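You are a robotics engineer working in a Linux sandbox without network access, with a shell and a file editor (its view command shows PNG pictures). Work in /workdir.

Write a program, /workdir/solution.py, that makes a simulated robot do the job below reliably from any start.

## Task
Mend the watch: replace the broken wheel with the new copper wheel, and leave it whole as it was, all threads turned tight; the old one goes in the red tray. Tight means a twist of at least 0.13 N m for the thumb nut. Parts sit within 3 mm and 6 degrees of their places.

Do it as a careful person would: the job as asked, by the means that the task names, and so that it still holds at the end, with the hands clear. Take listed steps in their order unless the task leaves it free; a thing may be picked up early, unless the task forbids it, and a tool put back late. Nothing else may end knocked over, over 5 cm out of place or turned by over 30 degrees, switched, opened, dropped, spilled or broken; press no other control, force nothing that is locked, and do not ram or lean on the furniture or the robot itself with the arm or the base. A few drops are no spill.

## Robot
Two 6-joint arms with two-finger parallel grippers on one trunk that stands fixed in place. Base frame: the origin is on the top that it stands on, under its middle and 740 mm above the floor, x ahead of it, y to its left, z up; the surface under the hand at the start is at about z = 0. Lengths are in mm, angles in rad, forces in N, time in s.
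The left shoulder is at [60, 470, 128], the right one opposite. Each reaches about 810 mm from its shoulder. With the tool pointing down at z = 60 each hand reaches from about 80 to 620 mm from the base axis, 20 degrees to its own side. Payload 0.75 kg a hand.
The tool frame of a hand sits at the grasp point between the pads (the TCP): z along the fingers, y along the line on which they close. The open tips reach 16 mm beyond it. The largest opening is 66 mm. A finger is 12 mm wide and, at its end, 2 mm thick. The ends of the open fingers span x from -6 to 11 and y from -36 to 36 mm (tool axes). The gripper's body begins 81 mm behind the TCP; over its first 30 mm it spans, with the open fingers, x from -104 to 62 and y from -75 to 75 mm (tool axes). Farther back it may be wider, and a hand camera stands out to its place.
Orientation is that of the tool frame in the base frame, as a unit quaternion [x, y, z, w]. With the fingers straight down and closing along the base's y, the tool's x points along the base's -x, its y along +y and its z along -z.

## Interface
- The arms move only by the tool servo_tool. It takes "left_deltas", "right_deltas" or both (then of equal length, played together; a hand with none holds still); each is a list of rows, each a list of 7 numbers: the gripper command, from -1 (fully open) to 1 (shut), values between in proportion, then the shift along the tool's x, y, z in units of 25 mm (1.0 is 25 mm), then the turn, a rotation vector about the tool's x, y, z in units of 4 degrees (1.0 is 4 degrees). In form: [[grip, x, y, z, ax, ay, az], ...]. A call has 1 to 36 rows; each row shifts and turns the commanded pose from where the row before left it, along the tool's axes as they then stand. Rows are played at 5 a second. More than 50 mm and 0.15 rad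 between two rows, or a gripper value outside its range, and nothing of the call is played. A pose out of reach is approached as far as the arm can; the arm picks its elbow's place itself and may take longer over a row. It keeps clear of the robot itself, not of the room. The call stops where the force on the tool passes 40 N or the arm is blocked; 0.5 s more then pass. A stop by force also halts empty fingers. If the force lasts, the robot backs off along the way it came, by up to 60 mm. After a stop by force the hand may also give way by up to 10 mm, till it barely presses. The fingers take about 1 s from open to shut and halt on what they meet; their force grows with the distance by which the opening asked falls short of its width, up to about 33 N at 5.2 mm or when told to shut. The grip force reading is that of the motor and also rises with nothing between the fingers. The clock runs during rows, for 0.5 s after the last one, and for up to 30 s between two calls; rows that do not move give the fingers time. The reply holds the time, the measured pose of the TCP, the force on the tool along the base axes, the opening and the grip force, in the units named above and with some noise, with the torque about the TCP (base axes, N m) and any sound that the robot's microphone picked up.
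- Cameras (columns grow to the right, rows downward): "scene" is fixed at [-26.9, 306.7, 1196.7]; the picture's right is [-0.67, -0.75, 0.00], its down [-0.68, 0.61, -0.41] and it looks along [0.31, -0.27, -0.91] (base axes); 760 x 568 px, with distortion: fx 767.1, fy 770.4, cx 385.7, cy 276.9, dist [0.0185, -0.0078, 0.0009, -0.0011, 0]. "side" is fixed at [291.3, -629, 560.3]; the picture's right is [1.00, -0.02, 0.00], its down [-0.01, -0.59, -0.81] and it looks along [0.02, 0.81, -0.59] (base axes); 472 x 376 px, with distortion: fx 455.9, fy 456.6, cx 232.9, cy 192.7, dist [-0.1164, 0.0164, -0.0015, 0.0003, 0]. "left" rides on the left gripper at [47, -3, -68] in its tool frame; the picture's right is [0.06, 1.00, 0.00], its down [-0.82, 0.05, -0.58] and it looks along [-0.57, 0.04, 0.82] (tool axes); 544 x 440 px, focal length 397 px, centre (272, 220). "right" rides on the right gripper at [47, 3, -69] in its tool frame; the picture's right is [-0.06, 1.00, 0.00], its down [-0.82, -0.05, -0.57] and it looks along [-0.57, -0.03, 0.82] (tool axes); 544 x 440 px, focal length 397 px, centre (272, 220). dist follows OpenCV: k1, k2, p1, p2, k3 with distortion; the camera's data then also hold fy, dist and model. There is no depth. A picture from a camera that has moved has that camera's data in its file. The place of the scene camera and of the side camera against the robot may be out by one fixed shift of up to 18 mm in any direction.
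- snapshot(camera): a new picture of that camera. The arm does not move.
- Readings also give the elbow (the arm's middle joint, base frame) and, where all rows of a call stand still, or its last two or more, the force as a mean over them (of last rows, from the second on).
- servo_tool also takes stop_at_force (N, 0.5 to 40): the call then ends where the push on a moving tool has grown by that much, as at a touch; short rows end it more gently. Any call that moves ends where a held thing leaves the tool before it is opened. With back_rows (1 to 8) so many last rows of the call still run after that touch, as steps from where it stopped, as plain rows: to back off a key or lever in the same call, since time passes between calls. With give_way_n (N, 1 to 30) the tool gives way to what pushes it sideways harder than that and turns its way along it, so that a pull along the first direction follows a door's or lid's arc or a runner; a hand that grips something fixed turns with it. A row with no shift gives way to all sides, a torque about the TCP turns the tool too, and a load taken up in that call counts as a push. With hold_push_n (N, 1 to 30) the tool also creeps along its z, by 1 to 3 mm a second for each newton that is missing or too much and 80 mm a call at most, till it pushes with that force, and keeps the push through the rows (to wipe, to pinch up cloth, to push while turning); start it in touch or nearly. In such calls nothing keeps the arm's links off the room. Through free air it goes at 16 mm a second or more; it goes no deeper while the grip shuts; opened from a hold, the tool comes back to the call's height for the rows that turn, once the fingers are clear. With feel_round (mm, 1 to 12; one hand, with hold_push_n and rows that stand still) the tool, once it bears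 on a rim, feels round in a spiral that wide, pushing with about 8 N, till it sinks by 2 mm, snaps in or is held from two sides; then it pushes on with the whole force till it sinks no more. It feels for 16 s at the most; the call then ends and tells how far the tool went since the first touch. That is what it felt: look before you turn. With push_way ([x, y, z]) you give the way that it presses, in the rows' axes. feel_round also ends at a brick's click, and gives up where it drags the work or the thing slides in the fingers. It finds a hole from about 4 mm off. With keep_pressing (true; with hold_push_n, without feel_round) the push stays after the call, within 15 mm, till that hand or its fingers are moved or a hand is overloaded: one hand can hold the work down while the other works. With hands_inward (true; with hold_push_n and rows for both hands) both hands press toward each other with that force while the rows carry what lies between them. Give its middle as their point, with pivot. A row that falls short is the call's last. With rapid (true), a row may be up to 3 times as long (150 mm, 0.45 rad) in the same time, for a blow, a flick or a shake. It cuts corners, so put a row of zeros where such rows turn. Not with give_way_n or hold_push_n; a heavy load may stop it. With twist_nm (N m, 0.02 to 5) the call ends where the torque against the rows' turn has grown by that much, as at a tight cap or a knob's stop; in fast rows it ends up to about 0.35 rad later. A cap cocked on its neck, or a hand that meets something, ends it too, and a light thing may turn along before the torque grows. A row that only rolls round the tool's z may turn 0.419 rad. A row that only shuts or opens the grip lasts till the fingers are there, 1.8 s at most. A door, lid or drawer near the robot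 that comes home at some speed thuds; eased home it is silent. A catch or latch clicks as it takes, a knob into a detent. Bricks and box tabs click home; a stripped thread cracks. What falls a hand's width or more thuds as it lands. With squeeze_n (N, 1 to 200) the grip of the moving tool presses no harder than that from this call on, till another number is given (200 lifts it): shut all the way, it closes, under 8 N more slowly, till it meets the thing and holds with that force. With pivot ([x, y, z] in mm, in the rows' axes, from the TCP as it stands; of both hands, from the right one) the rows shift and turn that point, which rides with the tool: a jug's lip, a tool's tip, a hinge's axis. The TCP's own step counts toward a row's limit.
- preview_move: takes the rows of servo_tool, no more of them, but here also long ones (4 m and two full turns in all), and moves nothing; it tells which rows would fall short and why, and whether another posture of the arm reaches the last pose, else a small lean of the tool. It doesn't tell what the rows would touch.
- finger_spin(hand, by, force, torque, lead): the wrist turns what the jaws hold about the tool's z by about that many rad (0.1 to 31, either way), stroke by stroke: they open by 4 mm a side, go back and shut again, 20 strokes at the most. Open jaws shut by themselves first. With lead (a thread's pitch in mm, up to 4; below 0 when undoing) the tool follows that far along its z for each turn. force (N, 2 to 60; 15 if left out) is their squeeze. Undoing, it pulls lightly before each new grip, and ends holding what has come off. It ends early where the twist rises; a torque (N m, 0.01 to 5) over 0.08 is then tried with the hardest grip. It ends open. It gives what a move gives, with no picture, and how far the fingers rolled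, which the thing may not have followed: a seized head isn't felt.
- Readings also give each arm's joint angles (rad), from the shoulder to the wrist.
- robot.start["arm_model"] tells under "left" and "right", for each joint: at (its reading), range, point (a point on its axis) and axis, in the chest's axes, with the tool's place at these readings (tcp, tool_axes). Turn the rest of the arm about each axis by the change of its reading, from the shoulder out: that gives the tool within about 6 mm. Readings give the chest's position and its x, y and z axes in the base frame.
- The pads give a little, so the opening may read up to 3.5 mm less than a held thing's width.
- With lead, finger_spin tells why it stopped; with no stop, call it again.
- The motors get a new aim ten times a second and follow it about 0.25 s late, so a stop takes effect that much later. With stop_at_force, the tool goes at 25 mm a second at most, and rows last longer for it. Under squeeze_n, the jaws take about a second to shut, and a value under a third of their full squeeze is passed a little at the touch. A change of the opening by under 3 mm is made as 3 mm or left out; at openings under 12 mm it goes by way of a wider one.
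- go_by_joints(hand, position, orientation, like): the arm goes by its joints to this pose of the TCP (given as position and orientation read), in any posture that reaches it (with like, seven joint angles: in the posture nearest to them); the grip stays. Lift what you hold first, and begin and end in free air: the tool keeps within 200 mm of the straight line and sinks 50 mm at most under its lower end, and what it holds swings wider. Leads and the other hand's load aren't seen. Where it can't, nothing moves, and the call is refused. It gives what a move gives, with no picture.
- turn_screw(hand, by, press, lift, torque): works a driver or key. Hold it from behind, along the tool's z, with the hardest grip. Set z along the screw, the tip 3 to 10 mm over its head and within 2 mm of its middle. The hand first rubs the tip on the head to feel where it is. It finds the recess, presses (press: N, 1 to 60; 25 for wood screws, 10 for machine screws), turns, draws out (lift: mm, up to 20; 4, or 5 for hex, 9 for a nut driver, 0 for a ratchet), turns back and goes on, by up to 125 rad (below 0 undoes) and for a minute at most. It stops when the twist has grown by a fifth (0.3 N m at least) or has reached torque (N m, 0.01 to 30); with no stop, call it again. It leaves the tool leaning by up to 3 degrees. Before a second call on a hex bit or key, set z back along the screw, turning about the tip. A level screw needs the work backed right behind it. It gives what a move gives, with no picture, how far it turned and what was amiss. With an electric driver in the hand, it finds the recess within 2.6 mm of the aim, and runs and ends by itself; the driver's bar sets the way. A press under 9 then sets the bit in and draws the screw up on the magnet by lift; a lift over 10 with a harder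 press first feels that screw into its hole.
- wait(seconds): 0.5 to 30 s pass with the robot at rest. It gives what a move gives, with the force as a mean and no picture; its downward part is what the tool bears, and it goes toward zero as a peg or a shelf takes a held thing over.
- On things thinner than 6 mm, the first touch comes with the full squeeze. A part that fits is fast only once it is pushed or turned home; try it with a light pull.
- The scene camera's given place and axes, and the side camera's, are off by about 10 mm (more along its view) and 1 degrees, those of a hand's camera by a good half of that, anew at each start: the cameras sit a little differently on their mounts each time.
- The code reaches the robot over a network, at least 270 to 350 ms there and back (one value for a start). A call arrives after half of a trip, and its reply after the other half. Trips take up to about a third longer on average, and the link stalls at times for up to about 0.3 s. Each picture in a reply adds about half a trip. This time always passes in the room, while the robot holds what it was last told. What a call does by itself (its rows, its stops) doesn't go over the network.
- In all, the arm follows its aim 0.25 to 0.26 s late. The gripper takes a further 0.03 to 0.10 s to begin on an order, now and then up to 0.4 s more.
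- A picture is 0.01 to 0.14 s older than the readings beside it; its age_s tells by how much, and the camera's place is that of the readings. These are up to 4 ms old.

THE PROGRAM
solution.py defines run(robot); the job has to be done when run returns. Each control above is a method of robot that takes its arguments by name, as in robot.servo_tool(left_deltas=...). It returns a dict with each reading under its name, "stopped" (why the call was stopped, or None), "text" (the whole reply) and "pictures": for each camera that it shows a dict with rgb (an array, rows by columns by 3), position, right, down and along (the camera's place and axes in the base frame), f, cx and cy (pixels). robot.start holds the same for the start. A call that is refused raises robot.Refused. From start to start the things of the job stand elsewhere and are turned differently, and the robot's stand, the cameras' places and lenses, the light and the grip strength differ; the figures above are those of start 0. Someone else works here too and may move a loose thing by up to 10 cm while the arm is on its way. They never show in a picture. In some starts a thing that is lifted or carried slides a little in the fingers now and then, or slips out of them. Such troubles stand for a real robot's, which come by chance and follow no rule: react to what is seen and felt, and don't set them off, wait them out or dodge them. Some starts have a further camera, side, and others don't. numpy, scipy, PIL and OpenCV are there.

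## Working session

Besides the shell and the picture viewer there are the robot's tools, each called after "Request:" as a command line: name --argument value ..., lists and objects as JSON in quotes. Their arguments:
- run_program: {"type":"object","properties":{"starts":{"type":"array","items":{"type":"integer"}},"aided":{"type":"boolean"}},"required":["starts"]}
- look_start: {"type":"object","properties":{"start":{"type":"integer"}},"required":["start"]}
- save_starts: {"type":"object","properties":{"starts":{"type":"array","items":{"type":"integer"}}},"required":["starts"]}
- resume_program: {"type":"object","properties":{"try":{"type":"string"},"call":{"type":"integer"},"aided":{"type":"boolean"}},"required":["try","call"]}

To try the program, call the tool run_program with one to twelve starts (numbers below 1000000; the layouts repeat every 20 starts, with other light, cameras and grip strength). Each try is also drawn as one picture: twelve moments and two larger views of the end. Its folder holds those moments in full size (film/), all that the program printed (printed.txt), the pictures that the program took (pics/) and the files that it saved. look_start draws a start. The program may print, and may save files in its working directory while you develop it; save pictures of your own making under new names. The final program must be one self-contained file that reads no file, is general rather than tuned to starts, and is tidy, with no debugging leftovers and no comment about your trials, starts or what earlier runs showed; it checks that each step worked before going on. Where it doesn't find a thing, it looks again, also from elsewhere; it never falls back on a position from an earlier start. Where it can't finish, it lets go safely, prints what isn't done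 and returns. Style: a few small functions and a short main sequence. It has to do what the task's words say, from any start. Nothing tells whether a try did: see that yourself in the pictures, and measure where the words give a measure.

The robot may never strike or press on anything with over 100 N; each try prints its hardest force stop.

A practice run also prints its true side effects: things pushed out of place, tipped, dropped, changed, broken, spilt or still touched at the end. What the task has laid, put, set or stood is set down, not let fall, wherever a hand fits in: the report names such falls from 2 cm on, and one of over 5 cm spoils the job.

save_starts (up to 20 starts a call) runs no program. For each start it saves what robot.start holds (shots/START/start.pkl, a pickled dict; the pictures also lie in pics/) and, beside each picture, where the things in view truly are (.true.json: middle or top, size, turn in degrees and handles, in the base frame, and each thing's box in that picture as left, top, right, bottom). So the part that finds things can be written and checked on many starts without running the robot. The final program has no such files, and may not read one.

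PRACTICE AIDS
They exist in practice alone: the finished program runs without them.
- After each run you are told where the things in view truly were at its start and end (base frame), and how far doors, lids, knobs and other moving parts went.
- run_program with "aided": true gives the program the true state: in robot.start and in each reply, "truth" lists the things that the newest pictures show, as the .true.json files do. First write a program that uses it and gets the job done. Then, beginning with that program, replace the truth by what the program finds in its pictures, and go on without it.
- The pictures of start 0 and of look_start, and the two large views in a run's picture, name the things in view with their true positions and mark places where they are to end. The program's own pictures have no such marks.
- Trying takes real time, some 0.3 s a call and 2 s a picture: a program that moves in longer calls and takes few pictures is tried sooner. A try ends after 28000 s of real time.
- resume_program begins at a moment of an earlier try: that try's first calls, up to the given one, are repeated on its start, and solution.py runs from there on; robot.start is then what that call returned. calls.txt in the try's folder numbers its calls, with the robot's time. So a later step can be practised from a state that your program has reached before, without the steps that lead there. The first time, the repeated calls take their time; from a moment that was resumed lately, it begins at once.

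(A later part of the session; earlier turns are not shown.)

```bash
cd /workdir; cat dev/harness.py dev/mk.py dev/x_drop.py dev/lib.py dev/f.sh dev/margins.py dev/sets.py dev/ed.py; ls runs | tail -30
```

```text
# ================= development only =================
import pickle, sys, traceback, base64, zlib, time as _time
np.set_printoptions(linewidth=250, suppress=True, precision=1)
LOG, STATE, CALL0, BLOB, DEPTH, JOB, FITS = [], {}, 0, None, [0], [None], []
STOP_AFTER = None
OUT = open('out.txt', 'w')
def say(*a): print('  ' * DEPTH[0] + ' '.join(str(x) for x in a), file=OUT, flush=True)
def pp(f): return '%s h%.1f l%.1f' % (f[:3, 3], heading(f), np.degrees(np.arccos(np.clip(f[2, 2], -1, 1))))
def extra(r):
    std = ('time', 'left_', 'right_', 'chest', 'left joints', 'right joints', 'truth')
    return ' | '.join(l for l in r['text'].split('\n') if l and not l.startswith(std))[:260]
class Spy:
    def __init__(s, robot):
        s.robot = robot; s.start = robot.start; s.Refused = robot.Refused
    def __getattr__(s, name):
        def call(**kw):
            f = sys._getframe(1); st = []
            while f and len(st) < 30:
                if f.f_code.co_name not in ('traced', 'play', 'call', '<genexpr>', 'look', 'new_look'): st.append(f.f_code.co_name)
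                f = f.f_back
            try: r = getattr(s.robot, name)(**kw)
            except s.Refused as e:
                say('REFUSED', name, e); raise
            k = dict(r); k['pictures'] = {c: {**p, 'rgb': cv2.imencode('.png', p['rgb'], [cv2.IMWRITE_PNG_COMPRESSION, 1])[1].tobytes()} for c, p in r.get('pictures', {}).items()}
            LOG.append(dict(name=name, kw=kw, r=k, tag='<'.join(st[:3]), stack=st))
            if name == 'snapshot': say('#%d' % (len(LOG) - 1), 'PIC', kw['camera'], '<'.join(st[:3]))
            return r
        return call
_note = Arm.note
def note(a, r):
    _note(a, r)
    if LOG and r is not a.robot.start and hasattr(a, 'command'):
        s = a.side; t = a.tool; e = LOG[-1]; e['est'] = t; e['side'] = s
        say('#%d' % (len(LOG) - 1), s[0], 't%.0f' % r['time'], '<'.join(e['stack'][:2]), a.tips, 'y%.0f' % wrap(heading(t) + 180), 'l%.1f' % np.degrees(np.arccos(min(1, -t[2, 2]))),
            'c', gap(a.reading, a.command)[:3].round(0), 'F', np.round(r[s + '_contact_force']), 'Tz', r[s + '_wrist_torque'][2], 'o', a.opening, extra(r))
Arm.note = note
NAMES = {'cap': 'centre cap', 'minute hand': 'long minute hand', 'hour hand': 'short hour hand', 'dial': 'dial ring'}
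def truths():
    for e in LOG[::-1]:
        if e['r'].get('truth'): return e['r']['truth']
    return []
WATCH = [None]
def true_pose(part):
    for t in truths():
        if t['name'] == 'watch case':
            WATCH[0] = upright(np.array(t['centre']) * [1, 1, 0] - polar(40, t['yaw'] + 90), t['yaw'] + 90)
    if WATCH[0] is None: return ''
    out = []
    for t in truths():
        if t['name'] == NAMES.get(part.name, part.name):
            off = {'minute hand': 25, 'hour hand': 18}.get(part.name, 0)
            c = np.array(t['centre']) - polar(off, t['yaw'] + 90); c[2] = t['centre'][2] - t['size'][2] / 2
            f = inv(WATCH[0]) @ upright(c, t['yaw'] + 90 * (part.name != 'red tray'))
            out.append((norm(gap(f, part.pose)[:3]), 'TRUE %s h%.0f tilt%d' % (f[:3, 3], heading(f), t['tilt'])))
    return min(out)[1] if out else ''
_look = Arm.look
def new_look(self):
    v = _look(self); LOG[-1].update(camera=v.camera.copy(), tool=self.tool, opening=self.opening, joints=self.joints, mount=self.mount, held=self.held if self.load else None); v.entry = LOG[-1]; return v
Arm.look = new_look
_fit = fit
def fit(*a, **k):
    r = _fit(*a, **k); FITS.append(r); return r
def fits():
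    b = best(FITS) if FITS else None
    return 'fits %d best %.2f/%d' % (len(FITS), b.share, b.count) if b else ''
_sight = Arm.sight
def sight(a, view, *x, **k):
    del FITS[:]; t0 = a.tool; ok = _sight(a, view, *x, **k); g = gap(t0 @ pose(TIP * UP), a.tool @ pose(TIP * UP))
    say('sight', ok, fits(), 'moved', g[:3], np.degrees(g[3:])); view.entry['seen'] = view.camera.copy(); return ok
Arm.sight = sight
_find = find
def find(view, part, *x, **k):
    del FITS[:]; ok = _find(view, part, *x, **k); say('find', part.name, ok, fits(), pp(part.pose), true_pose(part))
    if hasattr(view, 'entry'): view.entry.setdefault('finds', []).append((part.name, part.pose.copy(), ok))
    return ok
def trace(cls, name, after=None):
    inner = getattr(cls, name)
    def traced(self, *a, **k):
        show = [x.name if isinstance(x, Part) else x.side if isinstance(x, Arm) else np.round(x, 1) if isinstance(x, (float, int)) or (isinstance(x, np.ndarray) and x.ndim == 1) else '' for x in a]
        say('>', name, *show); DEPTH[0] += 1; del FITS[:]
        try:
            r = inner(self, *a, **k)
            if after: say('=', name, r if isinstance(r, (bool, np.bool_)) else '', after(self, *a))
            return r
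        except Trouble as t:
            if not getattr(t, 'told', 0): say('!! TROUBLE', t); t.told = 1
            raise
        finally: DEPTH[0] -= 1
    traced.__name__ = name
    setattr(cls, name, traced)
for _n, _a in dict(prepare=lambda j: {p.name: s for p, s in j.booked.items()}, calibrate=None, take_off=None, discard=None, put_on=None, tighten=None, locate=None, grasp=None, take=None,
                   unscrew=lambda j, arm, nut: '%s %s' % (pp(nut.pose), true_pose(nut)), screw_on=None, set_down=None, insert=None, lower=lambda *a: '', rehearse=lambda j, *a: j.post_turn, let_go=None, release=None, press=None,
                   gauge=lambda j, arm, *a: '%s held %s at %s' % (fits(), gap(pose(TIP * UP, np.diag([-1.0, 1, -1])), arm.held) * [1, 1, 1, 57.3, 57.3, 57.3], pp(arm.tool @ arm.held)),
                   check=lambda j, arm, part, *a: '%s %s %s' % (fits(), pp(part.pose), true_pose(part))).items():
    if hasattr(Job, _n): trace(Job, _n, _a)
_line_up = Arm.line_up
def line_up(a, tool, span):
    aim = _line_up(a, tool, span); say('lined up: miss', gap(tool, a.tool) * [1, 1, 1, 57.3, 57.3, 57.3], 'bias', gap(tool, aim)[:2], 'target', place(tool, TIP * UP), 'sag', a.sag * 1e3, 'fr', a.friction * 1e3); return aim
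Arm.line_up = line_up
def dump(job):
    ix = lambda p: None if p is None else job.things.index(p)
    plain = lambda o, skip: {k: v for k, v in o.__dict__.items() if k not in skip and isinstance(v, (np.ndarray, float, int, bool, str, tuple, type(None), np.bool_))}
    return pickle.dumps(dict(job=plain(job, ('cells',)), booked={ix(p): s for p, s in job.booked.items()}, things=[plain(p, ()) for p in job.things],
                             arms=[(plain(a, ('load',)), ix(a.load)) for a in job.arms], start=START0, done=DONE[0]))
def restore(job, d):
    job.__dict__.update(d['job']); job.booked = {job.things[i]: s for i, s in d['booked'].items()}
    ticks = np.arange(-520, 520 + CELL / 2, CELL); job.cells = np.stack(np.broadcast_arrays(ticks[:, None], ticks[None], 0.0), -1)
    for p, s in zip(job.things, d['things']): p.__dict__.update({k: v for k, v in s.items() if k in KEEP})
    for a, (s, load) in zip(job.arms, d['arms']):
        a.__dict__.update(s); a.load = None if load is None else job.things[load]; _note(a, job.robot.start)
KEEP = ('pose', 'seat', 'handle')
DONE, SKIP, START0 = [0], 0, None
class Halt(BaseException): pass
_attempt = attempt
def attempt(job, step, *parts):
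    ok = True
    if DONE[0] == 0 and BLOB: restore(job, BLOB)
    if DONE[0] >= SKIP:
        if STOP_AFTER is not None and DONE[0] > STOP_AFTER: raise Halt
        STATE[CALL0 + len(LOG)] = dump(job); say('=== STEP', DONE[0], step.__name__, *(p.name for p in parts), 'at call', CALL0 + len(LOG), 'cpu %.0f' % _time.process_time())
        ok = _attempt(job, step, *parts)
    DONE[0] += 1
    return ok
_run = run
def run(robot):
    global START0, BLOB, SKIP
    robot = Spy(robot)
    if BLOB:
        BLOB = pickle.loads(zlib.decompress(base64.b64decode(BLOB))); SKIP = BLOB['done']
        robot.start = {**BLOB['start'], **{k: v for k, v in robot.start.items() if k != 'pictures'}}
    START0 = {'arm_model': robot.start['arm_model'], 'pictures': {c: {k: v for k, v in p.items() if k != 'rgb'} for c, p in robot.start['pictures'].items()}}
    try: _run(robot)
    except Halt: pass
    except Exception:
        traceback.print_exc(file=OUT); OUT.flush(); print(traceback.format_exc()[-700:])
    finally: pickle.dump(dict(start=robot.start, log=LOG, state=STATE), open('log.pkl', 'wb'))
"""mk.py [clean] [from=RUN:STEP] [stop=N] [extra=file]"""
import sys,pickle,zlib,base64,glob
a=dict((x.split('=')+[''])[:2] for x in sys.argv[1:])
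src=''.join(open(f).read() for f in sorted(glob.glob('/workdir/src/[a-z]_*.py')))
if 'clean' not in a:
    src+=open('/workdir/dev/harness.py').read()
    if 'from' in a:
        run,step=a['from'].split(':')
        d=pickle.load(open(f'/workdir/runs/{run}/log.pkl','rb'))
        k=[k for k,v in d['state'].items() if pickle.loads(v)['done']==int(step)][0]
        print('resume at call',k)
        src+='BLOB=%r\nCALL0=%d\n'%(base64.b64encode(zlib.compress(d['state'][k])).decode(),k)
    if 'stop' in a: src+='STOP_AFTER=%s\n'%a['stop']
    if 'extra' in a: src+=open('/workdir/dev/'+a['extra']).read()
compile(src,'s','exec')
open('/workdir/solution.py','w').write(src)
print(len(src.split('\n')),'lines')

# ---- practice: let each part fall once on its way off the watch
_play = Arm.play
DROPPED, RNG = {}, [None]
def play(a, commands, **o):
    part = a.load
    names = [sys._getframe(k).f_code.co_name for k in range(1, 7)]
    if part is not None and DROPPED.get(part) != 'done' and 'carry' in names and DONE[0] in DROP_STEPS:
        if RNG[0] is None: RNG[0] = np.random.default_rng(int(abs(a.robot.start['left_position'][0] * 977 + a.robot.start['right_position'][1] * 131 + a.robot.start['pictures']['scene']['position'][0] * 1000)))
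        rng = RNG[0]
        if part not in DROPPED: DROPPED[part] = -1 if rng.random() < 0.25 else rng.uniform(5, 125 - norm(part.seat[:2, 3]))
        at = lambda c: (a.base @ a.forward(a.inverse(c, a.joints) + a.offsets) @ a.held)[:2, 3]
        far = [norm(at(c) - part.seat[:2, 3]) for c in commands]
        head = None
        if DROPPED[part] < 0:
            head = [pose(np.r_[rng.normal(size=2) * 1.5, rng.uniform(0, 8)]) @ a.command] * 2
        elif far[-1] > DROPPED[part]:
            k = next(i for i, d in enumerate(far) if d > DROPPED[part]); before = ([a.command] + commands)[k]; d0 = ([norm(at(a.command) - part.seat[:2, 3])] + far)[k]
            head = commands[:k] + [nudged(before, gap(before, commands[k]) * np.clip((DROPPED[part] - d0) / max(far[k] - d0, 1e-6), 0, 1))]
        if head:
            DROPPED[part] = 'done'; _play(a, head)
            a.load, a.width = None, min(66, part.width + 6); _play(a, [a.command] * 2)
            _play(a, [raised(a.command, 12)])
            a.robot.snapshot(camera='scene'); probe = replace(part, pose=a.tool @ a.held)
            say('DROP', part.name, 'from', pp(raised(probe.pose, -12)), true_pose(probe))
            a.width = 0; _play(a, [a.command]); a.load = part
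            return _play(a, [a.command])
    return _play(a, commands, **o)
Arm.play = play
DROP_STEPS = range(1, 9)
def _attempt(job, step, *parts):
    for _ in range(3):
        try:
            step(*parts); say('STEP OK'); return True
        except (Trouble, job.robot.Refused) as trouble:
            print(f"Trouble: {trouble}"); job.let_go()
            if 'not to be seen' in str(trouble): break
    say('STEP FAILED'); print('FAILED', step.__name__, *(p.name for p in parts))
    return DONE[0] > 0
import glob,pickle,sys,os
for _f in sorted(glob.glob('/workdir/src/[a-z]_*.py')): exec(compile(open(_f).read(),_f,'exec'))
np.set_printoptions(linewidth=220, suppress=True, precision=2)
DEG=np.array([1,1,1,57.3,57.3,57.3])
_L={}
def load(run):
    if run not in _L: _L[run]=pickle.load(open(f'/workdir/runs/{run}/log.pkl','rb'))
    return _L[run]
def picture(run,i):
    e=load(run)['log'][i]; p=dict(next(iter(e['r']['pictures'].values()))); p['rgb']=cv2.imdecode(np.frombuffer(p['rgb'],np.uint8),1); return p
def view(run,i,seen=True):
    e=load(run)['log'][i]; p=picture(run,i)
    v=View(p,e['camera'] if 'camera' in e else camera_of(p)); v.e=e; v.rgb=p['rgb']
    if 'tool' in e:
        v.tool=e['tool']
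        for s in (1,-1): v.hide(place(e['tool'],finger_hull(e['opening'],s)))
        if seen and e.get('seen') is not None: v.tool=e['seen']@inv(e['camera'])@e['tool']; v.camera=e['seen']
    return v
def rect(v,c,z,r,size=600,gain=1.3,grid=5):
    u=(np.arange(size)-size/2+.5)*2*r/size
    P=np.stack([c[0]-u[:,None]+0*u[None],c[1]-u[None]+0*u[:,None],np.full((size,size),z)],-1)
    px=v.project(P).astype(np.float32)
    im=cv2.remap(v.rgb,px[...,0],px[...,1],cv2.INTER_CUBIC)
    im=(255*(im/255.)**(1/gain)).astype(np.uint8)
    if grid:
        for x in np.arange(-int(r/grid)*grid,r+.1,grid):
            for y in np.arange(-int(r/grid)*grid,r+.1,grid):
                cv2.circle(im,(int(size/2+x*size/2/r),int(size/2+y*size/2/r)),2 if x==0 and y==0 else 1,(0,255,255),-1)
    return im
def overlay(v,frame,curves,scale=2,box=None,gain=1.3,text=''):
    im=(255*(v.rgb/255.)**(1/gain)).astype(np.uint8)
    x0,y0=0,0
    if box is not None:
        if np.isscalar(box): box=[*v.project(frame[:3,3]+5*UP),box]
        x0,y0=int(box[0]-box[2]),int(box[1]-box[2]); M=np.array([[1.,0,-x0],[0,1,-y0]]); im=cv2.warpAffine(im,M,(2*box[2],2*box[2]))
    im=cv2.resize(im,None,fx=scale,fy=scale,interpolation=cv2.INTER_CUBIC)
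    for c in curves:
        pts,finds,nor,ok=find_edges(v,frame,c,1.5)
        if not len(pts): continue
        px=v.project(place(frame,pts))
        good=ok&(abs(((finds-px)*nor).sum(1))<1)
        for p,g in zip(px,good): cv2.circle(im,tuple(((p-[x0,y0]+.5)*scale*16-8).astype(int).tolist()),16,(0,255,0) if g else (255,0,255),-1,cv2.LINE_AA,4)
    if text: cv2.putText(im,text,(4,im.shape[0]-8),0,0.5,(0,255,255),1,cv2.LINE_AA)
    return im
def save(ims,cols=3,name='v/c.png'):
    h=max(i.shape[0] for i in ims); w=max(i.shape[1] for i in ims); rows=(len(ims)+cols-1)//cols
    W=np.zeros((rows*h,cols*w,3),np.uint8)
    for k,im in enumerate(ims): W[k//cols*h:k//cols*h+im.shape[0],k%cols*w:k%cols*w+im.shape[1]]=im
    cv2.imwrite('/workdir/'+name,W[...,::-1])
def calibrate(make,p0,items,steps=3,reach=2,sig=None):
    """items: (view, guess, doubt). make(params)->curves"""
    p=np.array(p0,float); sig=np.ones(len(p)) if sig is None else np.array(sig,float); poses=[g for _,g,_ in items]
    for it in range(steps):
        n=len(p); H=np.zeros((n+6*len(items),)*2); g=np.zeros(len(H)); H[:n,:n]=np.diag(1/sig**2); g[:n]=(p-p0)/sig**2; info=[]
        for k,(v,G,D) in enumerate(items):
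            f=fit(v,staged(make(p),*((12,6,3,reach) if it==0 else (3,reach))),G,D,poses[k]); poses[k]=F=f.pose; info.append((f.share,f.count))
            eye=place(inv(F),v.camera[:3,3]); base=make(p)
            def pts(q):
                out=[]
                for c,b in zip(make(q),base):
                    facing=((eye-b.points)*b.across).sum(1)>0; P0=b.points-b.wall*facing[:,None]*UP
                    out.append((c.points-c.wall*facing[:,None]*UP)[v.sees(v.project(place(F,P0)))])
                return np.concatenate(out)
            _,fi,no,ok=map(np.concatenate,zip(*(find_edges(v,F,c,reach) for c in base)))
            ms=lambda q,s:((v.project(place(nudged(F,s),pts(q)))-fi)*no).sum(1)
            m=ms(p,np.zeros(6)); J=np.array([ms(p+1e-4*a,np.zeros(6))-m for a in np.eye(n)]+[ms(p,1e-4*a)-m for a in np.eye(6)]).T/1e-4
            w=ok/(1+(m/.6)**2); ix=np.r_[:n,n+6*k:n+6*k+6]
            H[np.ix_(ix,ix)]+=J.T@(J*w[:,None]); g[ix]+=J.T@(w*m)
            H[np.ix_(ix[n:],ix[n:])]+=inv(D); g[ix[n:]]+=inv(D)@gap(G,F)
        d=-np.linalg.solve(H,g); p=p+d[:n]; poses=[nudged(F,d[n+6*k:n+6*k+6]) for k,F in enumerate(poses)]
    print('params',p,'+-',np.sqrt(np.diag(inv(H))[:n]))
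    print('shares',np.array(info)[:,0])
    return p,poses
#!/bin/bash
# f.sh RUN STEP  -> compact trace of one step
sed 's/  */ /g; s/\[ /[/g; s/; the commanded pose is now the measured one//; s/stopped in row/STOP/; s/ (\(left\|right\) hand)//; s/ | stopped.*//' /workdir/runs/$1/out.txt | awk -v s=$2 '/=== STEP/{on=($3==s)} on' | grep -v '> gauge\|anchor<\| PIC ' | cut -c1-${3:-160}
import re,sys,glob,collections,numpy as np
D=collections.defaultdict(list)
for f in sorted(glob.glob(f'/workdir/runs/{sys.argv[1]}_*/out.txt')):
    s=f.split('start')[1].split('/')[0]; last=''; chk=''; gname=''; step=''
    for l in open(f):
        l=l.strip()
        if l.startswith('=== STEP'): step=' '.join(l.split()[3:6]).replace(' at','').replace(' call','')
        if ' PIC ' in l: last=l.split()[-1].replace('observe<','').split('<'); idx=l.split()[0]
        m=re.match(r'find (.*?) (True|False) fits (\d+) best ([\d.]+)/(\d+)',l)
        if m: D['find '+m[1]+' '+'<'.join(last[-1:])].append((float(m[4]),s,idx))
        m=re.match(r'= gauge (True|False) fits (\d+) best ([\d.]+)/(\d+)',l)
        if m: D['gauge '+' '.join(step.split()[1:])].append((float(m[3]),s,idx))
        m=re.match(r'sight (True|False) fits (\d+) best ([\d.]+)/(\d+)',l)
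        if m: D['sight '+step+' '+last[0]].append((float(m[3]),s,idx))
for k in sorted(D):
    v=sorted(D[k]); a=np.array([x[0] for x in v])
    print('%-44s n%3d med %.2f low'%(k,len(v),np.median(a)),' '.join('%.2f(%s%s)'%x for x in v[:5]))
# gather cases: (run, index, kind, partname, pose) from out.txt
import re,glob
def cases(prefix):
    out=[]
    for f in sorted(glob.glob(f'/workdir/runs/{prefix}_*/out.txt')):
        run=f.split('/')[-2]; idx=None; step=''; chk=''
        for l in open(f):
            l=l.strip()
            if l.startswith('=== STEP'): step=l.split(' at call')[0].split(' ',4)[-1]
            if ' PIC ' in l: idx=int(l.split()[0][1:]); tag=l.split()[-1]
            if l.startswith('> check'): chk=' '.join(l.split()[3:])
            num=lambda s:np.array(s.split(),float)
            m=re.match(r'find (.*?) (True|False) fits \d+ best ([\d.]+)/\d+ \[(.*?)\] h(\S+) l\S+ ?(?:TRUE \[(.*?)\] h(\S+))?',l)
            if m: out.append(dict(run=run,i=idx,kind='find',name=m[1],ok=m[2]=='True',share=float(m[3]),pose=upright(num(m[4]),float(m[5])),true=None if m[6] is None else upright(num(m[6]),float(m[7])),tag=tag))
            m=re.match(r'= check +fits \d+ best \S+ \[(.*?)\] h(\S+) l\S+ ?(?:TRUE \[(.*?)\] h(\S+))?',l)
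            if m: out.append(dict(run=run,i=idx,kind='check',name=chk,ok=True,share=0,pose=upright(num(m[1]),float(m[2])),true=None if m[3] is None else upright(num(m[3]),float(m[4])),tag=tag))
            m=re.match(r'= gauge (True|False) fits \d+ best ([\d.]+)/\d+ held .* at \[(.*?)\] h(\S+)',l)
            if m: out.append(dict(run=run,i=idx,kind='gauge',name=step,ok=m[1]=='True',share=float(m[2]),pose=upright(num(m[3]),float(m[4])),true=None,tag=tag))
    return out
def sub(p,*pairs):
    p='/workdir/src/'+p; s=open(p).read()
    for a,b in zip(pairs[::2],pairs[1::2]):
        assert s.count(a)==1,(p,a,s.count(a))
        s=s.replace(a,b)
    open(p,'w').write(s)
021_start0
021_start1
021_start10
021_start17
021_start2
021_start4
022_start102
022_start103
022_start105
022_start106
022_start107
022_start108
022_start109
022_start111
022_start112
022_start114
022_start117
022_start118
023_start200
023_start201
023_start202
023_start203
023_start204
023_start205
023_start206
023_start208
023_start210
023_start211
023_start213
023_start216
```

```bash
cd /workdir; cat > dev/t26.py <<'EOF'
import re,glob,numpy as np,sys
num=lambda s:np.array(s.split(),float)
rows=[]
for f in sorted(glob.glob('/workdir/runs/02[23]_*/out.txt')):
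    run=f.split('/')[-2]
    for l in open(f):
        l=l.strip()
        if ' PIC ' in l: idx=int(l.split()[0][1:]); tag=l.split()[-1]
        m=re.match(r'find (.*?) (True|False) fits (\d+) best ([\d.]+)/(\d+) \[(.*?)\] h(\S+) l(\S+) ?(?:TRUE \[(.*?)\] h(\S+) tilt(\d+))?',l)
        if m and m[2]=='True':
            p=num(m[6]); t=None if m[9] is None else num(m[9])
            err=None if t is None else np.linalg.norm(p-t)
            dh=None if t is None else (float(m[7])-float(m[10])+180)%360-180
            rows.append((m[1],run,idx,tag.replace('observe<',''),int(m[3]),float(m[4]),int(m[5]),p,float(m[7]),float(m[8]),err,dh,m[11]))
for name in sorted({r[0] for r in rows}):
    R=[r for r in rows if r[0]==name]
    bad=lambda r:r[10] is None or r[10]>8 or (name in('dial','minute hand','hour hand') and abs(r[11])>12)
    g=sorted(r[5] for r in R if not bad(r))
    print('==',name,len(R),'good shares low:',g[:12],'median',np.median(g))
    if name=='red tray': continue
    for r in R:
        if bad(r): print('   BAD',r[1][4:],r[2],r[3][:20],'n',r[4],r[5],r[6],r[7],'h',r[8],'l',r[9],'err',None if r[10] is None else round(r[10]),None if r[11] is None else round(r[11]),'tilt',r[12])
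    for r in R:
        if not bad(r) and r[5]<0.72: print('   low',r[1][4:],r[2],r[3][:20],'n',r[4],r[5],r[6],r[7],'h',r[8],'l',r[9],'err',round(r[10]),round(r[11]),'tilt',r[12])
EOF
python3 dev/t26.py | cut -c1-150 | awk '{print}' | head -190
```

```text
== broken wheel 92 good shares low: [0.54, 0.56, 0.59, 0.62, 0.63, 0.65, 0.65, 0.66, 0.67, 0.68, 0.68, 0.68] median 0.73
   BAD start201 581 watch_views<glimpses n 46 0.53 53 [-71.  -77.4  53.5] h 79.8 l 56.8 err 171 -72 tilt 180
   BAD start201 617 hover<search n 7 0.52 62 [ -29.  -215.9    3.1] h 87.6 l 66.1 err 45 -64 tilt 180
   BAD start211 553 hover<search n 1 0.75 90 [-151.4   15.4   -0.6] h 81.6 l 0.1 err 143 58 tilt 0
   BAD start211 555 hover<search n 1 0.78 93 [-151.8   15.5    0.6] h 81.5 l 0.1 err 144 58 tilt 0
   BAD start211 578 hover<discard n 4 0.71 85 [ -20.3 -276.9    4.9] h 84.3 l 0.2 err 319 60 tilt 0
   low start103 244 hover<inspect n 1 0.71 85 [-11.5  42.4  12. ] h 5.8 l 0.1 err 1 -18 tilt 0
   low start103 266 hover<discard n 1 0.68 82 [ -70.1 -286.1    3.1] h 85.6 l 0.5 err 2 -18 tilt 0
   low start105 241 hover<inspect n 1 0.7 84 [-11.4  42.2  11.6] h 6.0 l 0.2 err 1 -18 tilt 0
   low start105 262 hover<search n 1 0.7 84 [-151.3   14.1   -1.5] h 81.1 l 0.4 err 2 -18 tilt 0
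   low start106 323 hover<discard n 1 0.69 83 [  89.6 -162.4    4.4] h 83.8 l 0.2 err 1 -18 tilt 0
   low start108 251 hover<inspect n 1 0.7 84 [-11.2  42.1  11.5] h 6.0 l 0.2 err 1 -18 tilt 0
   low start109 271 hover<discard n 1 0.71 85 [  11.1 -210.9    3.2] h 75.0 l 1.5 err 2 -36 tilt 0
   low start112 284 hover<discard n 1 0.69 83 [  67.8 -298.2    4.6] h 83.0 l 0.5 err 1 -18 tilt 0
   low start114 258 hover<search n 1 0.71 85 [-150.7   42.2   -0.2] h 82.5 l 0.5 err 2 -18 tilt 0
   low start117 290 hover<discard n 1 0.68 81 [  61.  -175.7    4.6] h 83.6 l 0.2 err 2 -17 tilt 0
   low start118 315 hover<discard n 1 0.65 78 [  10.2 -213.5    4.5] h 84.1 l 0.3 err 2 -18 tilt 0
   low start200 470 watch_views<glimpses n 58 0.62 75 [-12.7  43.9  23. ] h 11.3 l 6.6 err 5 -13 tilt 41
   low start200 473 hover<search n 31 0.54 63 [-13.1  43.6  23.8] h 25.6 l 6.6 err 5 2 tilt 41
   low start200 475 hover<search n 37 0.56 64 [-12.6  42.5  22.8] h 23.3 l 18.2 err 6 -1 tilt 41
   low start200 524 hover<discard n 1 0.71 85 [   9.9 -210.1    5. ] h 95.0 l 0.0 err 3 -18 tilt 0
   low start202 437 hover<search n 22 0.69 83 [-11.   41.9  16.3] h 15.3 l 5.4 err 2 -18 tilt 4
   low start203 491 hover<search n 1 0.68 81 [-129.4 -128.     2.3] h 82.0 l 4.3 err 3 -1 tilt 5
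   low start203 515 hover<discard n 1 0.69 83 [ -71.8 -285.7    4.3] h 79.9 l 0.1 err 4 0 tilt 0
   low start204 535 watch_views<glimpses n 61 0.63 72 [-56.2  26.1  62.6] h 34.6 l 17.6 err 2 -19 tilt 18
   low start204 538 hover<search n 1 0.7 84 [-57.2  27.1  62.2] h 34.6 l 18.0 err 3 -19 tilt 18
   low start204 588 hover<discard n 1 0.7 84 [  38.9 -178.7    4.4] h -102.8 l 0.1 err 1 0 tilt 0
   low start206 435 hover<search n 1 0.66 79 [-45.7  32.6   8.6] h 26.2 l 0.7 err 4 -19 tilt 0
   low start206 437 hover<search n 46 0.65 78 [-44.6  31.9  11.5] h 26.2 l 0.7 err 1 -19 tilt 0
   low start206 482 hover<discard n 1 0.7 84 [  89.7 -164.     4.6] h -122.2 l 0.1 err 0 -18 tilt 0
   low start208 540 hover<search n 43 0.59 71 [-57.   38.   22.6] h 44.5 l 8.8 err 3 -18 tilt 30
   low start216 399 hover<search n 25 0.67 80 [-11.2  42.4  23.8] h 10.3 l 16.0 err 2 -18 tilt 16
   low start216 449 hover<discard n 1 0.71 85 [  25.9 -181.     4.6] h 89.9 l 0.1 err 1 -18 tilt 0
== cap 71 good shares low: [0.53, 0.57, 0.62, 0.79, 0.8, 0.8, 0.8, 0.81, 0.81, 0.84, 0.84, 0.85] median 0.9
   BAD start200 61 watch_views<glimpses n 21 0.54 43 [ 3.9 -2.1  1.3] h 0.1 l 0.0 err 51 -8 tilt 88
   BAD start200 72 watch_views<glimpses n 21 0.62 50 [71.4 -5.7 57.3] h 0.1 l 0.0 err 124 -8 tilt 88
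   BAD start201 57 hover<search n 21 0.57 46 [-52.5  25.1  -4.5] h -0.1 l 0.0 err 19 37 tilt 180
   BAD start201 65 hover<search n 21 0.57 46 [-53.8  25.3  -7.2] h -0.1 l 0.1 err 22 37 tilt 180
   BAD start201 73 watch_views<glimpses n 21 0.6 48 [103.5  -2.9  26.4] h -0.1 l 0.1 err 150 37 tilt 180
   BAD start201 79 watch_views<glimpses n 21 0.68 54 [69.7  5.  57.7] h -0.1 l 0.1 err 124 37 tilt 180
   BAD start204 60 hover<search n 21 0.61 49 [-19.9  25.7   1. ] h 0.1 l 0.2 err 18 44 tilt 99
   BAD start204 75 hover<search n 20 0.55 44 [-18.4  23.1   8.6] h -0.0 l 0.3 err 10 46 tilt 100
   BAD start211 62 watch_views<glimpses n 21 0.68 54 [  54.1 -110.7   27.5] h 0.3 l 0.1 err 163 3 tilt 88
   BAD start211 70 watch_views<glimpses n 21 0.57 46 [-4.9 -5.4  0.3] h 0.3 l 0.1 err 53 3 tilt 88
   BAD start211 77 watch_views<glimpses n 21 0.65 52 [69.  -5.  60.9] h 0.3 l 0.3 err 132 3 tilt 88
   low start201 85 watch_views<glimpses n 21 0.62 50 [-44.7  20.6  14.1] h -0.1 l 0.0 err 2 37 tilt 180
   low start204 56 hover<search n 21 0.53 42 [-16.8  22.4  14.9] h 0.1 l 0.1 err 4 44 tilt 99
   low start204 77 hover<search n 20 0.57 46 [-17.5  22.8  11. ] h -0.0 l 0.3 err 7 46 tilt 100
== copper wheel 38 good shares low: [0.79, 0.81, 0.82, 0.82, 0.82, 0.83, 0.83, 0.83, 0.84, 0.86, 0.86, 0.86] median 0.87
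== dial 73 good shares low: [0.83, 0.96, 0.96, 0.97, 0.97, 0.98, 0.98, 0.98, 0.98, 0.98, 0.98, 0.99] median 0.99
   BAD start204 464 watch_views<glimpses n 769 1.0 425 [-1.8 18.4 44.6] h 154.4 l 17.0 err 1 152 tilt 17
   BAD start204 467 hover<search n 1 0.85 190 [-2.1 18.6 43.9] h 154.2 l 17.1 err 1 152 tilt 17
   BAD start204 469 hover<search n 1 0.87 146 [-2.4 18.4 43.8] h 154.2 l 17.5 err 1 152 tilt 17
   BAD start204 477 hover<search n 1 0.85 184 [-10.4  20.1  46.2] h 161.0 l 18.3 err 1 153 tilt 18
   BAD start204 479 hover<search n 1 0.81 156 [-10.5  20.6  45.4] h 161.3 l 18.6 err 1 153 tilt 18
   BAD start210 435 hover<search n 241 0.83 217 [-2.1 12.9 48.8] h 30.0 l 0.1 err 0 30 tilt 0
   BAD start210 440 hover<search n 1 0.88 186 [-2.1 12.3 48.8] h 30.1 l 0.1 err 1 30 tilt 0
   BAD start211 473 watch_views<glimpses n 889 1.0 311 [ 2.8 74.9 35.2] h 0.2 l 24.0 err 75 0 tilt 0
   BAD start211 477 hover<search n 1 0.99 326 [ 1.3 75.1 34.4] h 0.1 l 24.1 err 75 0 tilt 0
   BAD start211 479 hover<search n 1 0.99 277 [ 1.6 75.1 34.4] h 0.1 l 24.1 err 75 0 tilt 0
== hour hand 61 good shares low: [0.53, 0.58, 0.58, 0.58, 0.59, 0.6, 0.6, 0.61, 0.61, 0.61, 0.61, 0.61] median 0.79
   BAD start202 136 hover<search n 481 0.59 71 [-31.   42.5  36.8] h -25.6 l 3.1 err 3 68 tilt 0
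   BAD start205 132 hover<search n 481 0.6 56 [-47.5  28.4  63.7] h 21.8 l 44.8 err 66 59 tilt 62
   BAD start205 135 hover<search n 481 0.59 71 [-97.5  56.2  -3.7] h 43.2 l 48.2 err 33 80 tilt 62
   BAD start205 144 hover<search n 481 0.55 51 [-80.1  39.3   0.9] h 60.5 l 17.0 err 37 98 tilt 62
   BAD start205 157 watch_views<glimpses n 481 0.62 74 [  3.9 -53.9  -1.3] h -20.2 l 13.0 err 151 17 tilt 62
   BAD start205 161 hover<search n 481 0.54 52 [ 21.6 -22.8  24.5] h -67.8 l 35.8 err 143 -31 tilt 62
   BAD start205 169 watch_views<glimpses n 481 0.51 61 [-12.1 -55.3   0.4] h 177.9 l 12.4 err 141 -145 tilt 62
   BAD start205 173 hover<search n 481 0.53 63 [ -48.1 -102.9   -1. ] h -12.2 l 52.3 err 165 25 tilt 62
   low start102 81 hover<inspect n 1 0.61 73 [ 0.1 -0.5 39.4] h -120.4 l 0.8 err 2 0 tilt 0
   low start103 81 hover<inspect n 1 0.63 76 [-0.  -0.8 39.1] h -120.2 l 0.7 err 2 0 tilt 0
   low start105 81 hover<inspect n 1 0.62 72 [ 0.1 -1.1 39. ] h -120.1 l 0.4 err 2 0 tilt 0
   low start106 81 hover<inspect n 1 0.66 71 [ 0.4 -1.7 36.9] h -118.2 l 0.5 err 4 2 tilt 0
   low start107 80 hover<inspect n 1 0.64 72 [ 0.1 -0.5 39.4] h -119.9 l 0.8 err 2 0 tilt 0
   low start108 82 hover<inspect n 1 0.59 63 [ 0.1 -0.9 38.9] h -120.3 l 0.7 err 2 0 tilt 0
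   low start109 86 hover<inspect n 1 0.6 72 [-0.2 -0.8 38.8] h -120.1 l 0.8 err 2 0 tilt 0
   low start112 83 hover<inspect n 1 0.61 73 [ 0.  -1.  38.8] h -120.3 l 0.8 err 2 0 tilt 0
   low start114 81 hover<inspect n 1 0.61 73 [-0.  -0.9 38.9] h -120.1 l 0.8 err 2 0 tilt 0
   low start117 83 hover<inspect n 1 0.62 75 [ 0.1 -0.8 39.7] h -120.1 l 0.7 err 1 0 tilt 0
   low start118 82 hover<inspect n 1 0.58 70 [-0.  -0.6 39.5] h -120.2 l 0.6 err 2 0 tilt 0
   low start200 183 hover<inspect n 1 0.67 72 [ 0.1 -0.5 39.8] h -120.3 l 0.7 err 1 0 tilt 0
   low start201 195 hover<inspect n 1 0.66 79 [-0.1 -0.6 39.6] h -120.5 l 0.9 err 2 0 tilt 0
   low start202 120 hover<inspect n 1 0.66 73 [ 0.2 -1.  38. ] h -118.9 l 0.2 err 3 1 tilt 0
   low start202 134 hover<search n 481 0.6 72 [-31.2  42.7  38.4] h -90.3 l 2.3 err 2 4 tilt 0
   low start202 141 hover<search n 481 0.7 84 [-30.6  43.2  36.6] h -95.1 l 4.8 err 3 -1 tilt 0
   low start202 145 hover<search n 481 0.68 64 [-31.3  42.4  37.4] h -93.7 l 0.3 err 3 0 tilt 0
   low start205 116 hover<inspect n 1 0.58 68 [ 0.3 -0.4 39.7] h -120.1 l 0.7 err 1 0 tilt 0
   low start206 126 hover<inspect n 1 0.61 73 [ 0.2 -0.9 39.7] h -118.9 l 0.9 err 1 0 tilt 0
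   low start210 153 hover<inspect n 1 0.53 64 [ 0.2 -0.7 39.9] h -119.1 l 0.6 err 1 0 tilt 0
   low start211 239 hover<inspect n 1 0.61 73 [ 0.2 -0.6 39.4] h -120.1 l 0.8 err 2 0 tilt 0
   low start211 253 hover<search n 481 0.58 68 [-30.7  19.1  37.1] h -102.4 l 3.3 err 3 0 tilt 0
   low start211 255 hover<search n 481 0.61 72 [-30.7  19.8  38.5] h -102.3 l 3.8 err 2 0 tilt 0
   low start213 124 hover<inspect n 1 0.64 72 [ 0.3 -0.5 39.6] h -120.2 l 0.9 err 1 0 tilt 0
   low start216 122 hover<inspect n 1 0.62 75 [ 0.  -0.5 39.4] h -120.4 l 0.8 err 2 0 tilt 0
== minute hand 83 good shares low: [0.78, 0.8, 0.84, 0.87, 0.88, 0.9, 0.9, 0.9, 0.91, 0.91, 0.91, 0.92] median 0.95
   BAD start111 75 hover<inspect n 25 0.9 65 [ 0.   0.2 51.1] h -59.9 l 0.2 err 0 -60 tilt 0
   BAD start203 100 watch_views<glimpses n 481 0.62 48 [ 94.9 -25.9  28.4] h 95.7 l 28.2 err 253 -122 tilt 0
   BAD start203 106 watch_views<glimpses n 481 0.52 62 [ 6.2 -1.  30.4] h -2.9 l 5.3 err 164 139 tilt 0
   BAD start203 109 hover<search n 481 0.61 57 [ 1.3  0.1 38.1] h 38.4 l 2.0 err 160 -180 tilt 0
   BAD start203 113 hover<search n 481 0.75 52 [ 1.2  1.1 36.8] h 100.7 l 3.3 err 160 -117 tilt 0
   BAD start204 110 hover<search n 481 0.63 43 [ 6.1  1.4 30.1] h -110.8 l 11.8 err 70 -180 tilt 109
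   BAD start204 115 hover<search n 481 0.74 55 [-0.3 -1.3 35.3] h -159.0 l 8.6 err 63 132 tilt 109
   BAD start206 95 hover<search n 481 0.78 93 [-17.8   9.8   8.2] h 5.9 l 9.2 err 11 1 tilt 0
   BAD start206 97 hover<search n 1 0.73 88 [-18.9  10.    9. ] h 5.8 l 7.4 err 9 1 tilt 0
   BAD start206 114 hover<search n 1 0.74 89 [-16.8   8.7   9.8] h 7.2 l 7.7 err 8 1 tilt 0
   BAD start208 95 hover<search n 481 0.73 65 [ 1.4 26.5 40.7] h -22.9 l 9.0 err 56 154 tilt 122
   BAD start208 100 hover<search n 481 0.54 46 [ 1.3 -0.9 39.4] h 57.1 l 4.1 err 60 -126 tilt 122
   BAD start208 103 hover<search n 481 0.68 63 [ 1.3  1.7 36.4] h 95.5 l 2.0 err 59 -88 tilt 122
   BAD start208 112 hover<search n 481 0.64 45 [ 1.4  2.5 35.1] h 138.6 l 1.2 err 58 -44 tilt 122
   BAD start208 117 hover<search n 481 0.75 52 [-1.   0.2 39. ] h -171.8 l 2.2 err 62 5 tilt 122
   BAD start210 101 hover<search n 481 0.87 54 [-18.8   3.9  15.7] h 79.8 l 22.9 err 51 75 tilt 151
   BAD start210 106 hover<search n 481 0.6 58 [-10.2  44.   -0.1] h 176.9 l 47.5 err 79 172 tilt 151
   BAD start210 125 hover<search n 481 0.81 57 [-20.6   4.8  23.3] h -109.2 l 21.1 err 48 -114 tilt 151
   BAD start210 130 hover<search n 481 0.57 69 [-22.    3.1  21.1] h -104.3 l 29.6 err 47 -109 tilt 151
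   BAD start211 130 hover<search n 481 0.53 63 [-114.1  -52.1   -2.7] h -91.9 l 24.8 err 29 87 tilt 90
   BAD start211 139 watch_views<glimpses n 481 0.73 58 [107.9  18.9  11.5] h -103.3 l 42.0 err 225 76 tilt 90
   BAD start211 143 hover<search n 433 0.78 35 [57.7 50.1 57.2] h -31.0 l 38.6 err 206 148 tilt 90
   BAD start211 151 watch_views<glimpses n 481 0.6 50 [-102.2  -33.3   25.6] h -85.1 l 12.3 err 48 94 tilt 90
   BAD start211 157 watch_views<glimpses n 481 0.54 56 [ 6.5  1.7 28.7] h -116.5 l 9.4 err 131 62 tilt 90
   BAD start211 163 watch_views<glimpses n 481 0.51 61 [ 23.9 -82.6  39.9] h 9.1 l 47.9 err 127 -172 tilt 90
   BAD start211 195 hover<search n 481 0.52 62 [-115.2  -52.3   -0.9] h -91.6 l 24.7 err 29 87 tilt 90
   BAD start211 226 hover<search n 73 0.61 65 [  20.1 -274.1   -3.5] h -103.2 l 64.1 err 231 76 tilt 90
== red tray 79 good shares low: [0.72, 0.81, 0.82, 0.82, 0.83, 0.83, 0.84, 0.85, 0.85, 0.85, 0.86, 0.87] median 0.97
== thumb nut 306 good shares low: [0.52, 0.54, 0.56, 0.56, 0.59, 0.6, 0.61, 0.61, 0.62, 0.65, 0.68, 0.7] median 0.9
   BAD start109 378 hover<search n 12 0.55 55 [ 14.5 148.9  -7.4] h -110.1 l 0.3 err 9 166 tilt 0
   BAD start109 380 hover<search n 12 0.84 84 [ 16.  148.5 -11.7] h -110.1 l 0.5 err 14 166 tilt 0
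   BAD start109 418 hover<search n 11 0.56 56 [ 14.4 149.1  -7.9] h -110.0 l 0.3 err 10 166 tilt 0
   BAD start118 588 hover<search n 2 0.53 53 [-203.3  -88.1  -11.3] h -105.6 l 0.3 err 14 172 tilt 0
   BAD start118 615 hover<search n 2 0.59 59 [-205.6  -87.6   -6.2] h -105.6 l 0.2 err 8 172 tilt 0
   BAD start118 628 hover<search n 2 0.53 53 [-204.6  -87.3   -8.4] h -105.6 l 0.3 err 11 172 tilt 0
   BAD start118 630 hover<search n 2 0.54 54 [-203.2  -87.5  -11.5] h -105.6 l 0.3 err 14 172 tilt 0
   BAD start118 674 hover<search n 2 0.57 57 [-205.6  -87.6   -6.5] h -105.6 l 0.4 err 9 172 tilt 0
   BAD start118 699 hover<search n 2 0.61 61 [-204.   -87.4  -10.1] h -105.6 l 0.3 err 12 172 tilt 0
   BAD start118 703 hover<search n 2 0.54 54 [-205.3  -87.2   -7.3] h -105.6 l 0.2 err 9 172 tilt 0
   BAD start118 773 hover<search n 2 0.57 57 [-203.5  -87.2  -11.6] h -105.6 l 0.5 err 14 172 tilt 0
   BAD start118 818 hover<search n 2 0.52 52 [-204.   -87.8  -10.7] h -105.6 l 0.3 err 13 172 tilt 0
   BAD start118 843 hover<search n 2 0.55 55 [-203.5  -87.3  -11.7] h -105.6 l 0.5 err 14 172 tilt 0
   BAD start118 888 hover<search n 2 0.54 54 [-204.   -88.1   -9.9] h -105.6 l 0.3 err 12 172 tilt 0
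   BAD start200 308 hover<search n 32 0.55 55 [-94.   33.9   2.1] h -21.9 l 0.0 err 12 171 tilt 90
   BAD start200 310 hover<search n 34 0.6 60 [-93.9  33.8   2.2] h -21.9 l 0.2 err 12 171 tilt 90
   BAD start201 340 hover<search n 25 0.96 82 [-118.3  -10.9   53.2] h -49.9 l 0.2 err 72 -131 tilt 0
   BAD start201 353 watch_views<glimpses n 42 0.66 66 [0.3 3.  5.5] h -49.9 l 0.2 err 83 -50 tilt 0
   BAD start201 361 watch_views<glimpses n 42 0.77 77 [108.7   1.7  27.8] h -49.9 l 0.3 err 97 -50 tilt 0
   BAD start201 364 hover<search n 42 0.67 67 [133.3   2.2  -1.4] h -50.0 l 0.2 err 116 3 tilt 180
   BAD start201 372 watch_views<glimpses n 42 0.6 60 [-52.4  25.6  -4.6] h -49.9 l 0.1 err 121 -131 tilt 0
   BAD start202 198 hover<search n 24 0.73 73 [24.7 62.1 54.3] h -6.6 l 0.4 err 13 164 tilt 30
   BAD start202 315 hover<search n 42 0.52 39 [  14.5 -160.5   34.9] h -78.9 l 0.1 err 50 -169 tilt 90
   BAD start202 330 watch_views<glimpses n 42 0.76 76 [112.4   6.6  27.1] h -78.9 l 0.2 err 160 -169 tilt 90
   BAD start202 333 hover<search n 2 0.77 53 [112.8   2.9  34.1] h -78.6 l 0.7 err 158 -169 tilt 90
   BAD start202 337 hover<search n 42 0.71 60 [111.8   2.8  36.6] h -78.7 l 0.7 err 158 -169 tilt 90
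   BAD start203 295 watch_views<glimpses n 42 0.6 60 [ 4.5  7.8 -4. ] h -13.9 l 0.1 err 88 -14 tilt 0
   BAD start203 299 hover<search n 38 0.51 51 [23.8 47.   1.8] h -13.9 l 0.0 err 116 -14 tilt 0
   BAD start203 307 watch_views<glimpses n 41 0.82 82 [110.7   1.1  26.8] h -14.0 l 0.4 err 99 -14 tilt 0
   BAD start203 310 hover<search n 42 0.57 57 [111.    0.5  42.5] h -14.0 l 0.0 err 98 -14 tilt 0
   BAD start203 312 hover<search n 42 0.56 56 [116.9  -0.3  31.6] h -14.0 l 0.2 err 102 -14 tilt 0
   BAD start203 320 hover<search n 42 0.59 59 [117.    0.2  32. ] h -13.9 l 0.5 err 102 -14 tilt 0
   BAD start203 322 hover<search n 42 0.56 56 [126.9  -0.7  13. ] h -13.9 l 0.0 err 113 -14 tilt 0
   BAD start204 353 hover<search n 40 0.53 45 [-73.4  21.1  -1.6] h -30.3 l 0.2 err 52 149 tilt 90
   BAD start204 360 hover<search n 34 0.87 76 [-108.7   -1.7   19.3] h -30.3 l 0.4 err 17 149 tilt 90
   BAD start205 214 hover<search n 34 0.76 76 [ 55.5 112.4  17.3] h -8.9 l 0.8 err 16 -91 tilt 90
   BAD start205 223 hover<search n 32 0.77 77 [ 54.8 110.4  20.3] h -8.9 l 0.2 err 20 -91 tilt 90
   BAD start205 231 watch_views<glimpses n 42 0.65 65 [110.6   5.6  29.8] h -8.9 l 0.1 err 102 -9 tilt 0
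   BAD start205 234 hover<search n 38 0.67 67 [ 1.139e+02 -1.000e-01  3.970e+01] h -8.9 l 0.2 err 100 -9 tilt 0
   BAD start205 236 hover<search n 42 0.62 62 [115.9  -0.8  36.6] h -8.9 l 0.3 err 101 -9 tilt 0
   BAD start205 246 hover<search n 38 0.63 63 [116.6  -1.1  35. ] h -8.9 l 0.3 err 102 -9 tilt 0
   BAD start205 248 hover<search n 42 0.54 54 [130.7  -1.7   0.6] h -8.9 l 0.2 err 119 -9 tilt 0
   BAD start208 205 watch_views<glimpses n 42 0.64 64 [97.3 13.6 42. ] h -4.2 l 0.3 err 97 -4 tilt 0
   BAD start208 208 hover<search n 42 0.74 48 [135.2   0.4  -3.1] h -4.2 l 0.2 err 124 -4 tilt 0
   BAD start208 212 hover<search n 40 0.8 35 [137.2  -0.9  -1.4] h -4.2 l 0.1 err 124 -4 tilt 0
   BAD start208 231 hover<search n 2 0.8 36 [137.3  -1.9  -1.3] h -4.2 l 0.3 err 124 -5 tilt 0
   BAD start208 245 watch_views<glimpses n 42 0.69 69 [ 2.  -1.5  7.3] h -4.2 l 0.3 err 77 -5 tilt 0
   BAD start208 249 hover<search n 38 0.64 38 [43.9  6.5 29.8] h -4.2 l 0.2 err 70 -5 tilt 0
   BAD start208 258 watch_views<glimpses n 42 0.55 55 [-0.6 -6.3 -2.7] h -4.2 l 0.3 err 80 -5 tilt 0
   BAD start208 262 hover<search n 40 0.51 51 [ 15.4 -13.4  -4.9] h -4.2 l 0.2 err 70 -5 tilt 0
   BAD start208 271 watch_views<glimpses n 42 0.71 71 [112.8  -1.7  25.8] h -4.2 l 0.2 err 98 -5 tilt 0
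   BAD start208 274 hover<search n 42 0.68 54 [116.9   1.4  27.2] h -4.2 l 0.3 err 103 -5 tilt 0
   BAD start208 278 hover<search n 2 0.73 36 [115.6   2.6  28.2] h -4.1 l 0.4 err 102 -5 tilt 0
   BAD start208 345 watch_views<glimpses n 42 0.59 59 [ -7.5 -67.   60.2] h -13.2 l 0.9 err 48 -13 tilt 0
   BAD start208 349 hover<search n 24 0.54 43 [  14.5 -113.4   34.2] h -13.2 l 0.3 err 55 -13 tilt 0
   BAD start208 357 watch_views<glimpses n 42 0.68 59 [  24.8 -105.    26.5] h -13.2 l 0.1 err 45 -13 tilt 0
   BAD start208 365 watch_views<glimpses n 42 0.6 60 [ 4.2 -1.3 -1.6] h -13.2 l 0.2 err 81 -13 tilt 0
   BAD start208 373 watch_views<glimpses n 42 0.9 35 [  18.9 -104.4   26.2] h -13.2 l 0.1 err 47 -13 tilt 0
   BAD start210 297 hover<search n 30 0.82 82 [-91.6  35.   21.2] h -17.2 l 0.1 err 15 -155 tilt 180
   BAD start210 299 hover<search n 2 0.89 89 [-93.4  35.5  17.7] h -17.2 l 0.1 err 11 -155 tilt 180
   BAD start210 369 watch_views<glimpses n 42 0.61 61 [ 25.7 -83.2  48.1] h -32.3 l 0.4 err 35 -147 tilt 90
   BAD start210 373 hover<search n 42 0.6 60 [ 29.8 -98.2  -4.9] h -32.3 l 0.1 err 21 -147 tilt 90
   BAD start210 375 hover<search n 40 0.55 55 [ 29.6 -99.2  -6.5] h -32.3 l 0.3 err 23 -147 tilt 90
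   BAD start210 388 hover<search n 40 0.52 52 [  45.  -123.7   22.1] h -32.3 l 0.5 err 39 -147 tilt 90
   BAD start210 402 watch_views<glimpses n 42 0.64 64 [ 5.5 -5.7 -4.8] h -32.3 l 0.2 err 89 -147 tilt 90
   BAD start210 406 hover<search n 42 0.62 43 [-27.8 -37.   39.2] h -32.3 l 0.0 err 80 -147 tilt 90
```

```bash
cd /workdir; for f in runs/0{0,1}*/out.txt runs/02[012]*/out.txt; do grep -n -B2 "TROUBLE.*slipped" $f | sed 's/  */ /g' | grep -v '^--' | cut -c1-230 | sed "s|^|$(echo $f | cut -d/ -f2) |"; done | grep -v TROUBLE | awk 'NR%2==0' | head -40; ls runs | cut -c1-3 | sort | uniq -c | tr '\n' ' '; ls runs/022_start111
```

```text
017_start0 491- #344 r t861 go<travel [-150.5 9.3 53.2] y-1 l0.2 c [-3. 5. 9.] F [-1. -2. 0.] Tz 0.0 o 0.0 stopped in row 8 (right hand): the held thing left the tool; the commanded pose is now the measured one
017_start0 718- #498 l t1213 roll<tighten [37.6 61.2 50.1] y-48 l1.7 c [2. 1. 2.] F [-0. -0. -1.] Tz -0.01 o 0.0 stopped in row 3 (left hand): the held thing left the tool; the commanded pose is now the measured one
017_start2 784- #534 l t1286 roll<tighten [37. 61.3 49.6] y-62 l1.0 c [ 2. -0. 5.] F [-2. 3. -1.] Tz 0.0 o 0.0 stopped in row 12 (left hand): the held thing left the tool; the commanded pose is now the measured one
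017_start4 752- #514 l t1263 roll<tighten [36. 61.7 49.6] y-49 l0.8 c [ 2. -1. 6.] F [ 2. -2. -2.] Tz -0.03 o 0.0 stopped in row 5 (left hand): the held thing left the tool; the commanded pose is now the measured one
017_start7 888- #594 l t1390 roll<tighten [39.5 73.2 46. ] y-92 l0.6 c [-3. -9. 6.] F [-1. 2. -0.] Tz 0.0 o 0.0 stopped in row 28 (left hand): the held thing left the tool; the commanded pose is now the measured one
021_start1 1245- #786 r t1839 glide<set_down [-136.4 110.1 21.9] y-1 l3.8 c [ -9. -9. -25.] F [ 1. -1. 19.] Tz -0.04 o 8.2 stops so far: 17, the hardest at 49 N
021_start10 598- #392 r t872 go<rise [ 54.6 -137.6 89.6] y3 l1.1 c [ 2. 3. 19.] F [2. 2. 1.] Tz 0.01 o 0.0 stopped in row 6 (right hand): the held thing left the tool; the commanded pose is now the measured one
021_start4 560- #362 l t857 glide<lift [ 5. 279. 14.2] y-1 l0.3 c [ 2. -2. 6.] F [ 2. -0. -0.] Tz 0.06 o 0.0 stopped in row 11 (left hand): the held thing left the tool; the commanded pose is now the measured one
021_start4 1203- #787 l t1955 go<travel [-67. 102. 96.4] y1 l0.5 c [-28. 45. 9.] F [ 2. -2. 1.] Tz 0.03 o 0.0 stopped in row 5 (left hand): the held thing left the tool; the commanded pose is now the measured one
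022_start106 376- #245 l t603 glide<set_down [ 5.8 277.3 12.6] y-1 l0.2 c [ 4. -1. 6.] F [-0. -0. 2.] Tz 0.03 o 34.6 stopped in row 10 (left hand): the held thing left the tool; the commanded pose is now the measured one
022_start106 954- #639 l t1565 glide<settle [ 30. -55.2 69.3] y-60 l2.1 c [ 1. -2. 14.] F [ 4. -5. 0.] Tz 0.0 o 0.0 stopped in row 8 (left hand): the held thing left the tool; the commanded pose is now the measured one
022_start107 337- #217 l t537 go<travel [ 3. 147.5 95.6] y0 l0.3 c [ 3. 133. 8.] F [ 1. -2. 0.] Tz 0.03 o 0.0 stopped in row 4 (left hand): the held thing left the tool; the commanded pose is now the measured one
      1 002       2 003       4 004       2 005       1 006       1 007       1 008       1 009       1 010       1 011       1 012       1 013      12 014       2 015       1 016      10 017       1 018       1 019       8 020       6 021      12 022      12 023 calls.txt
film
film.png
log.pkl
out.txt
pics
printed.txt
solution.pygrep: runs/00*/out.txt: No such file or directory
```

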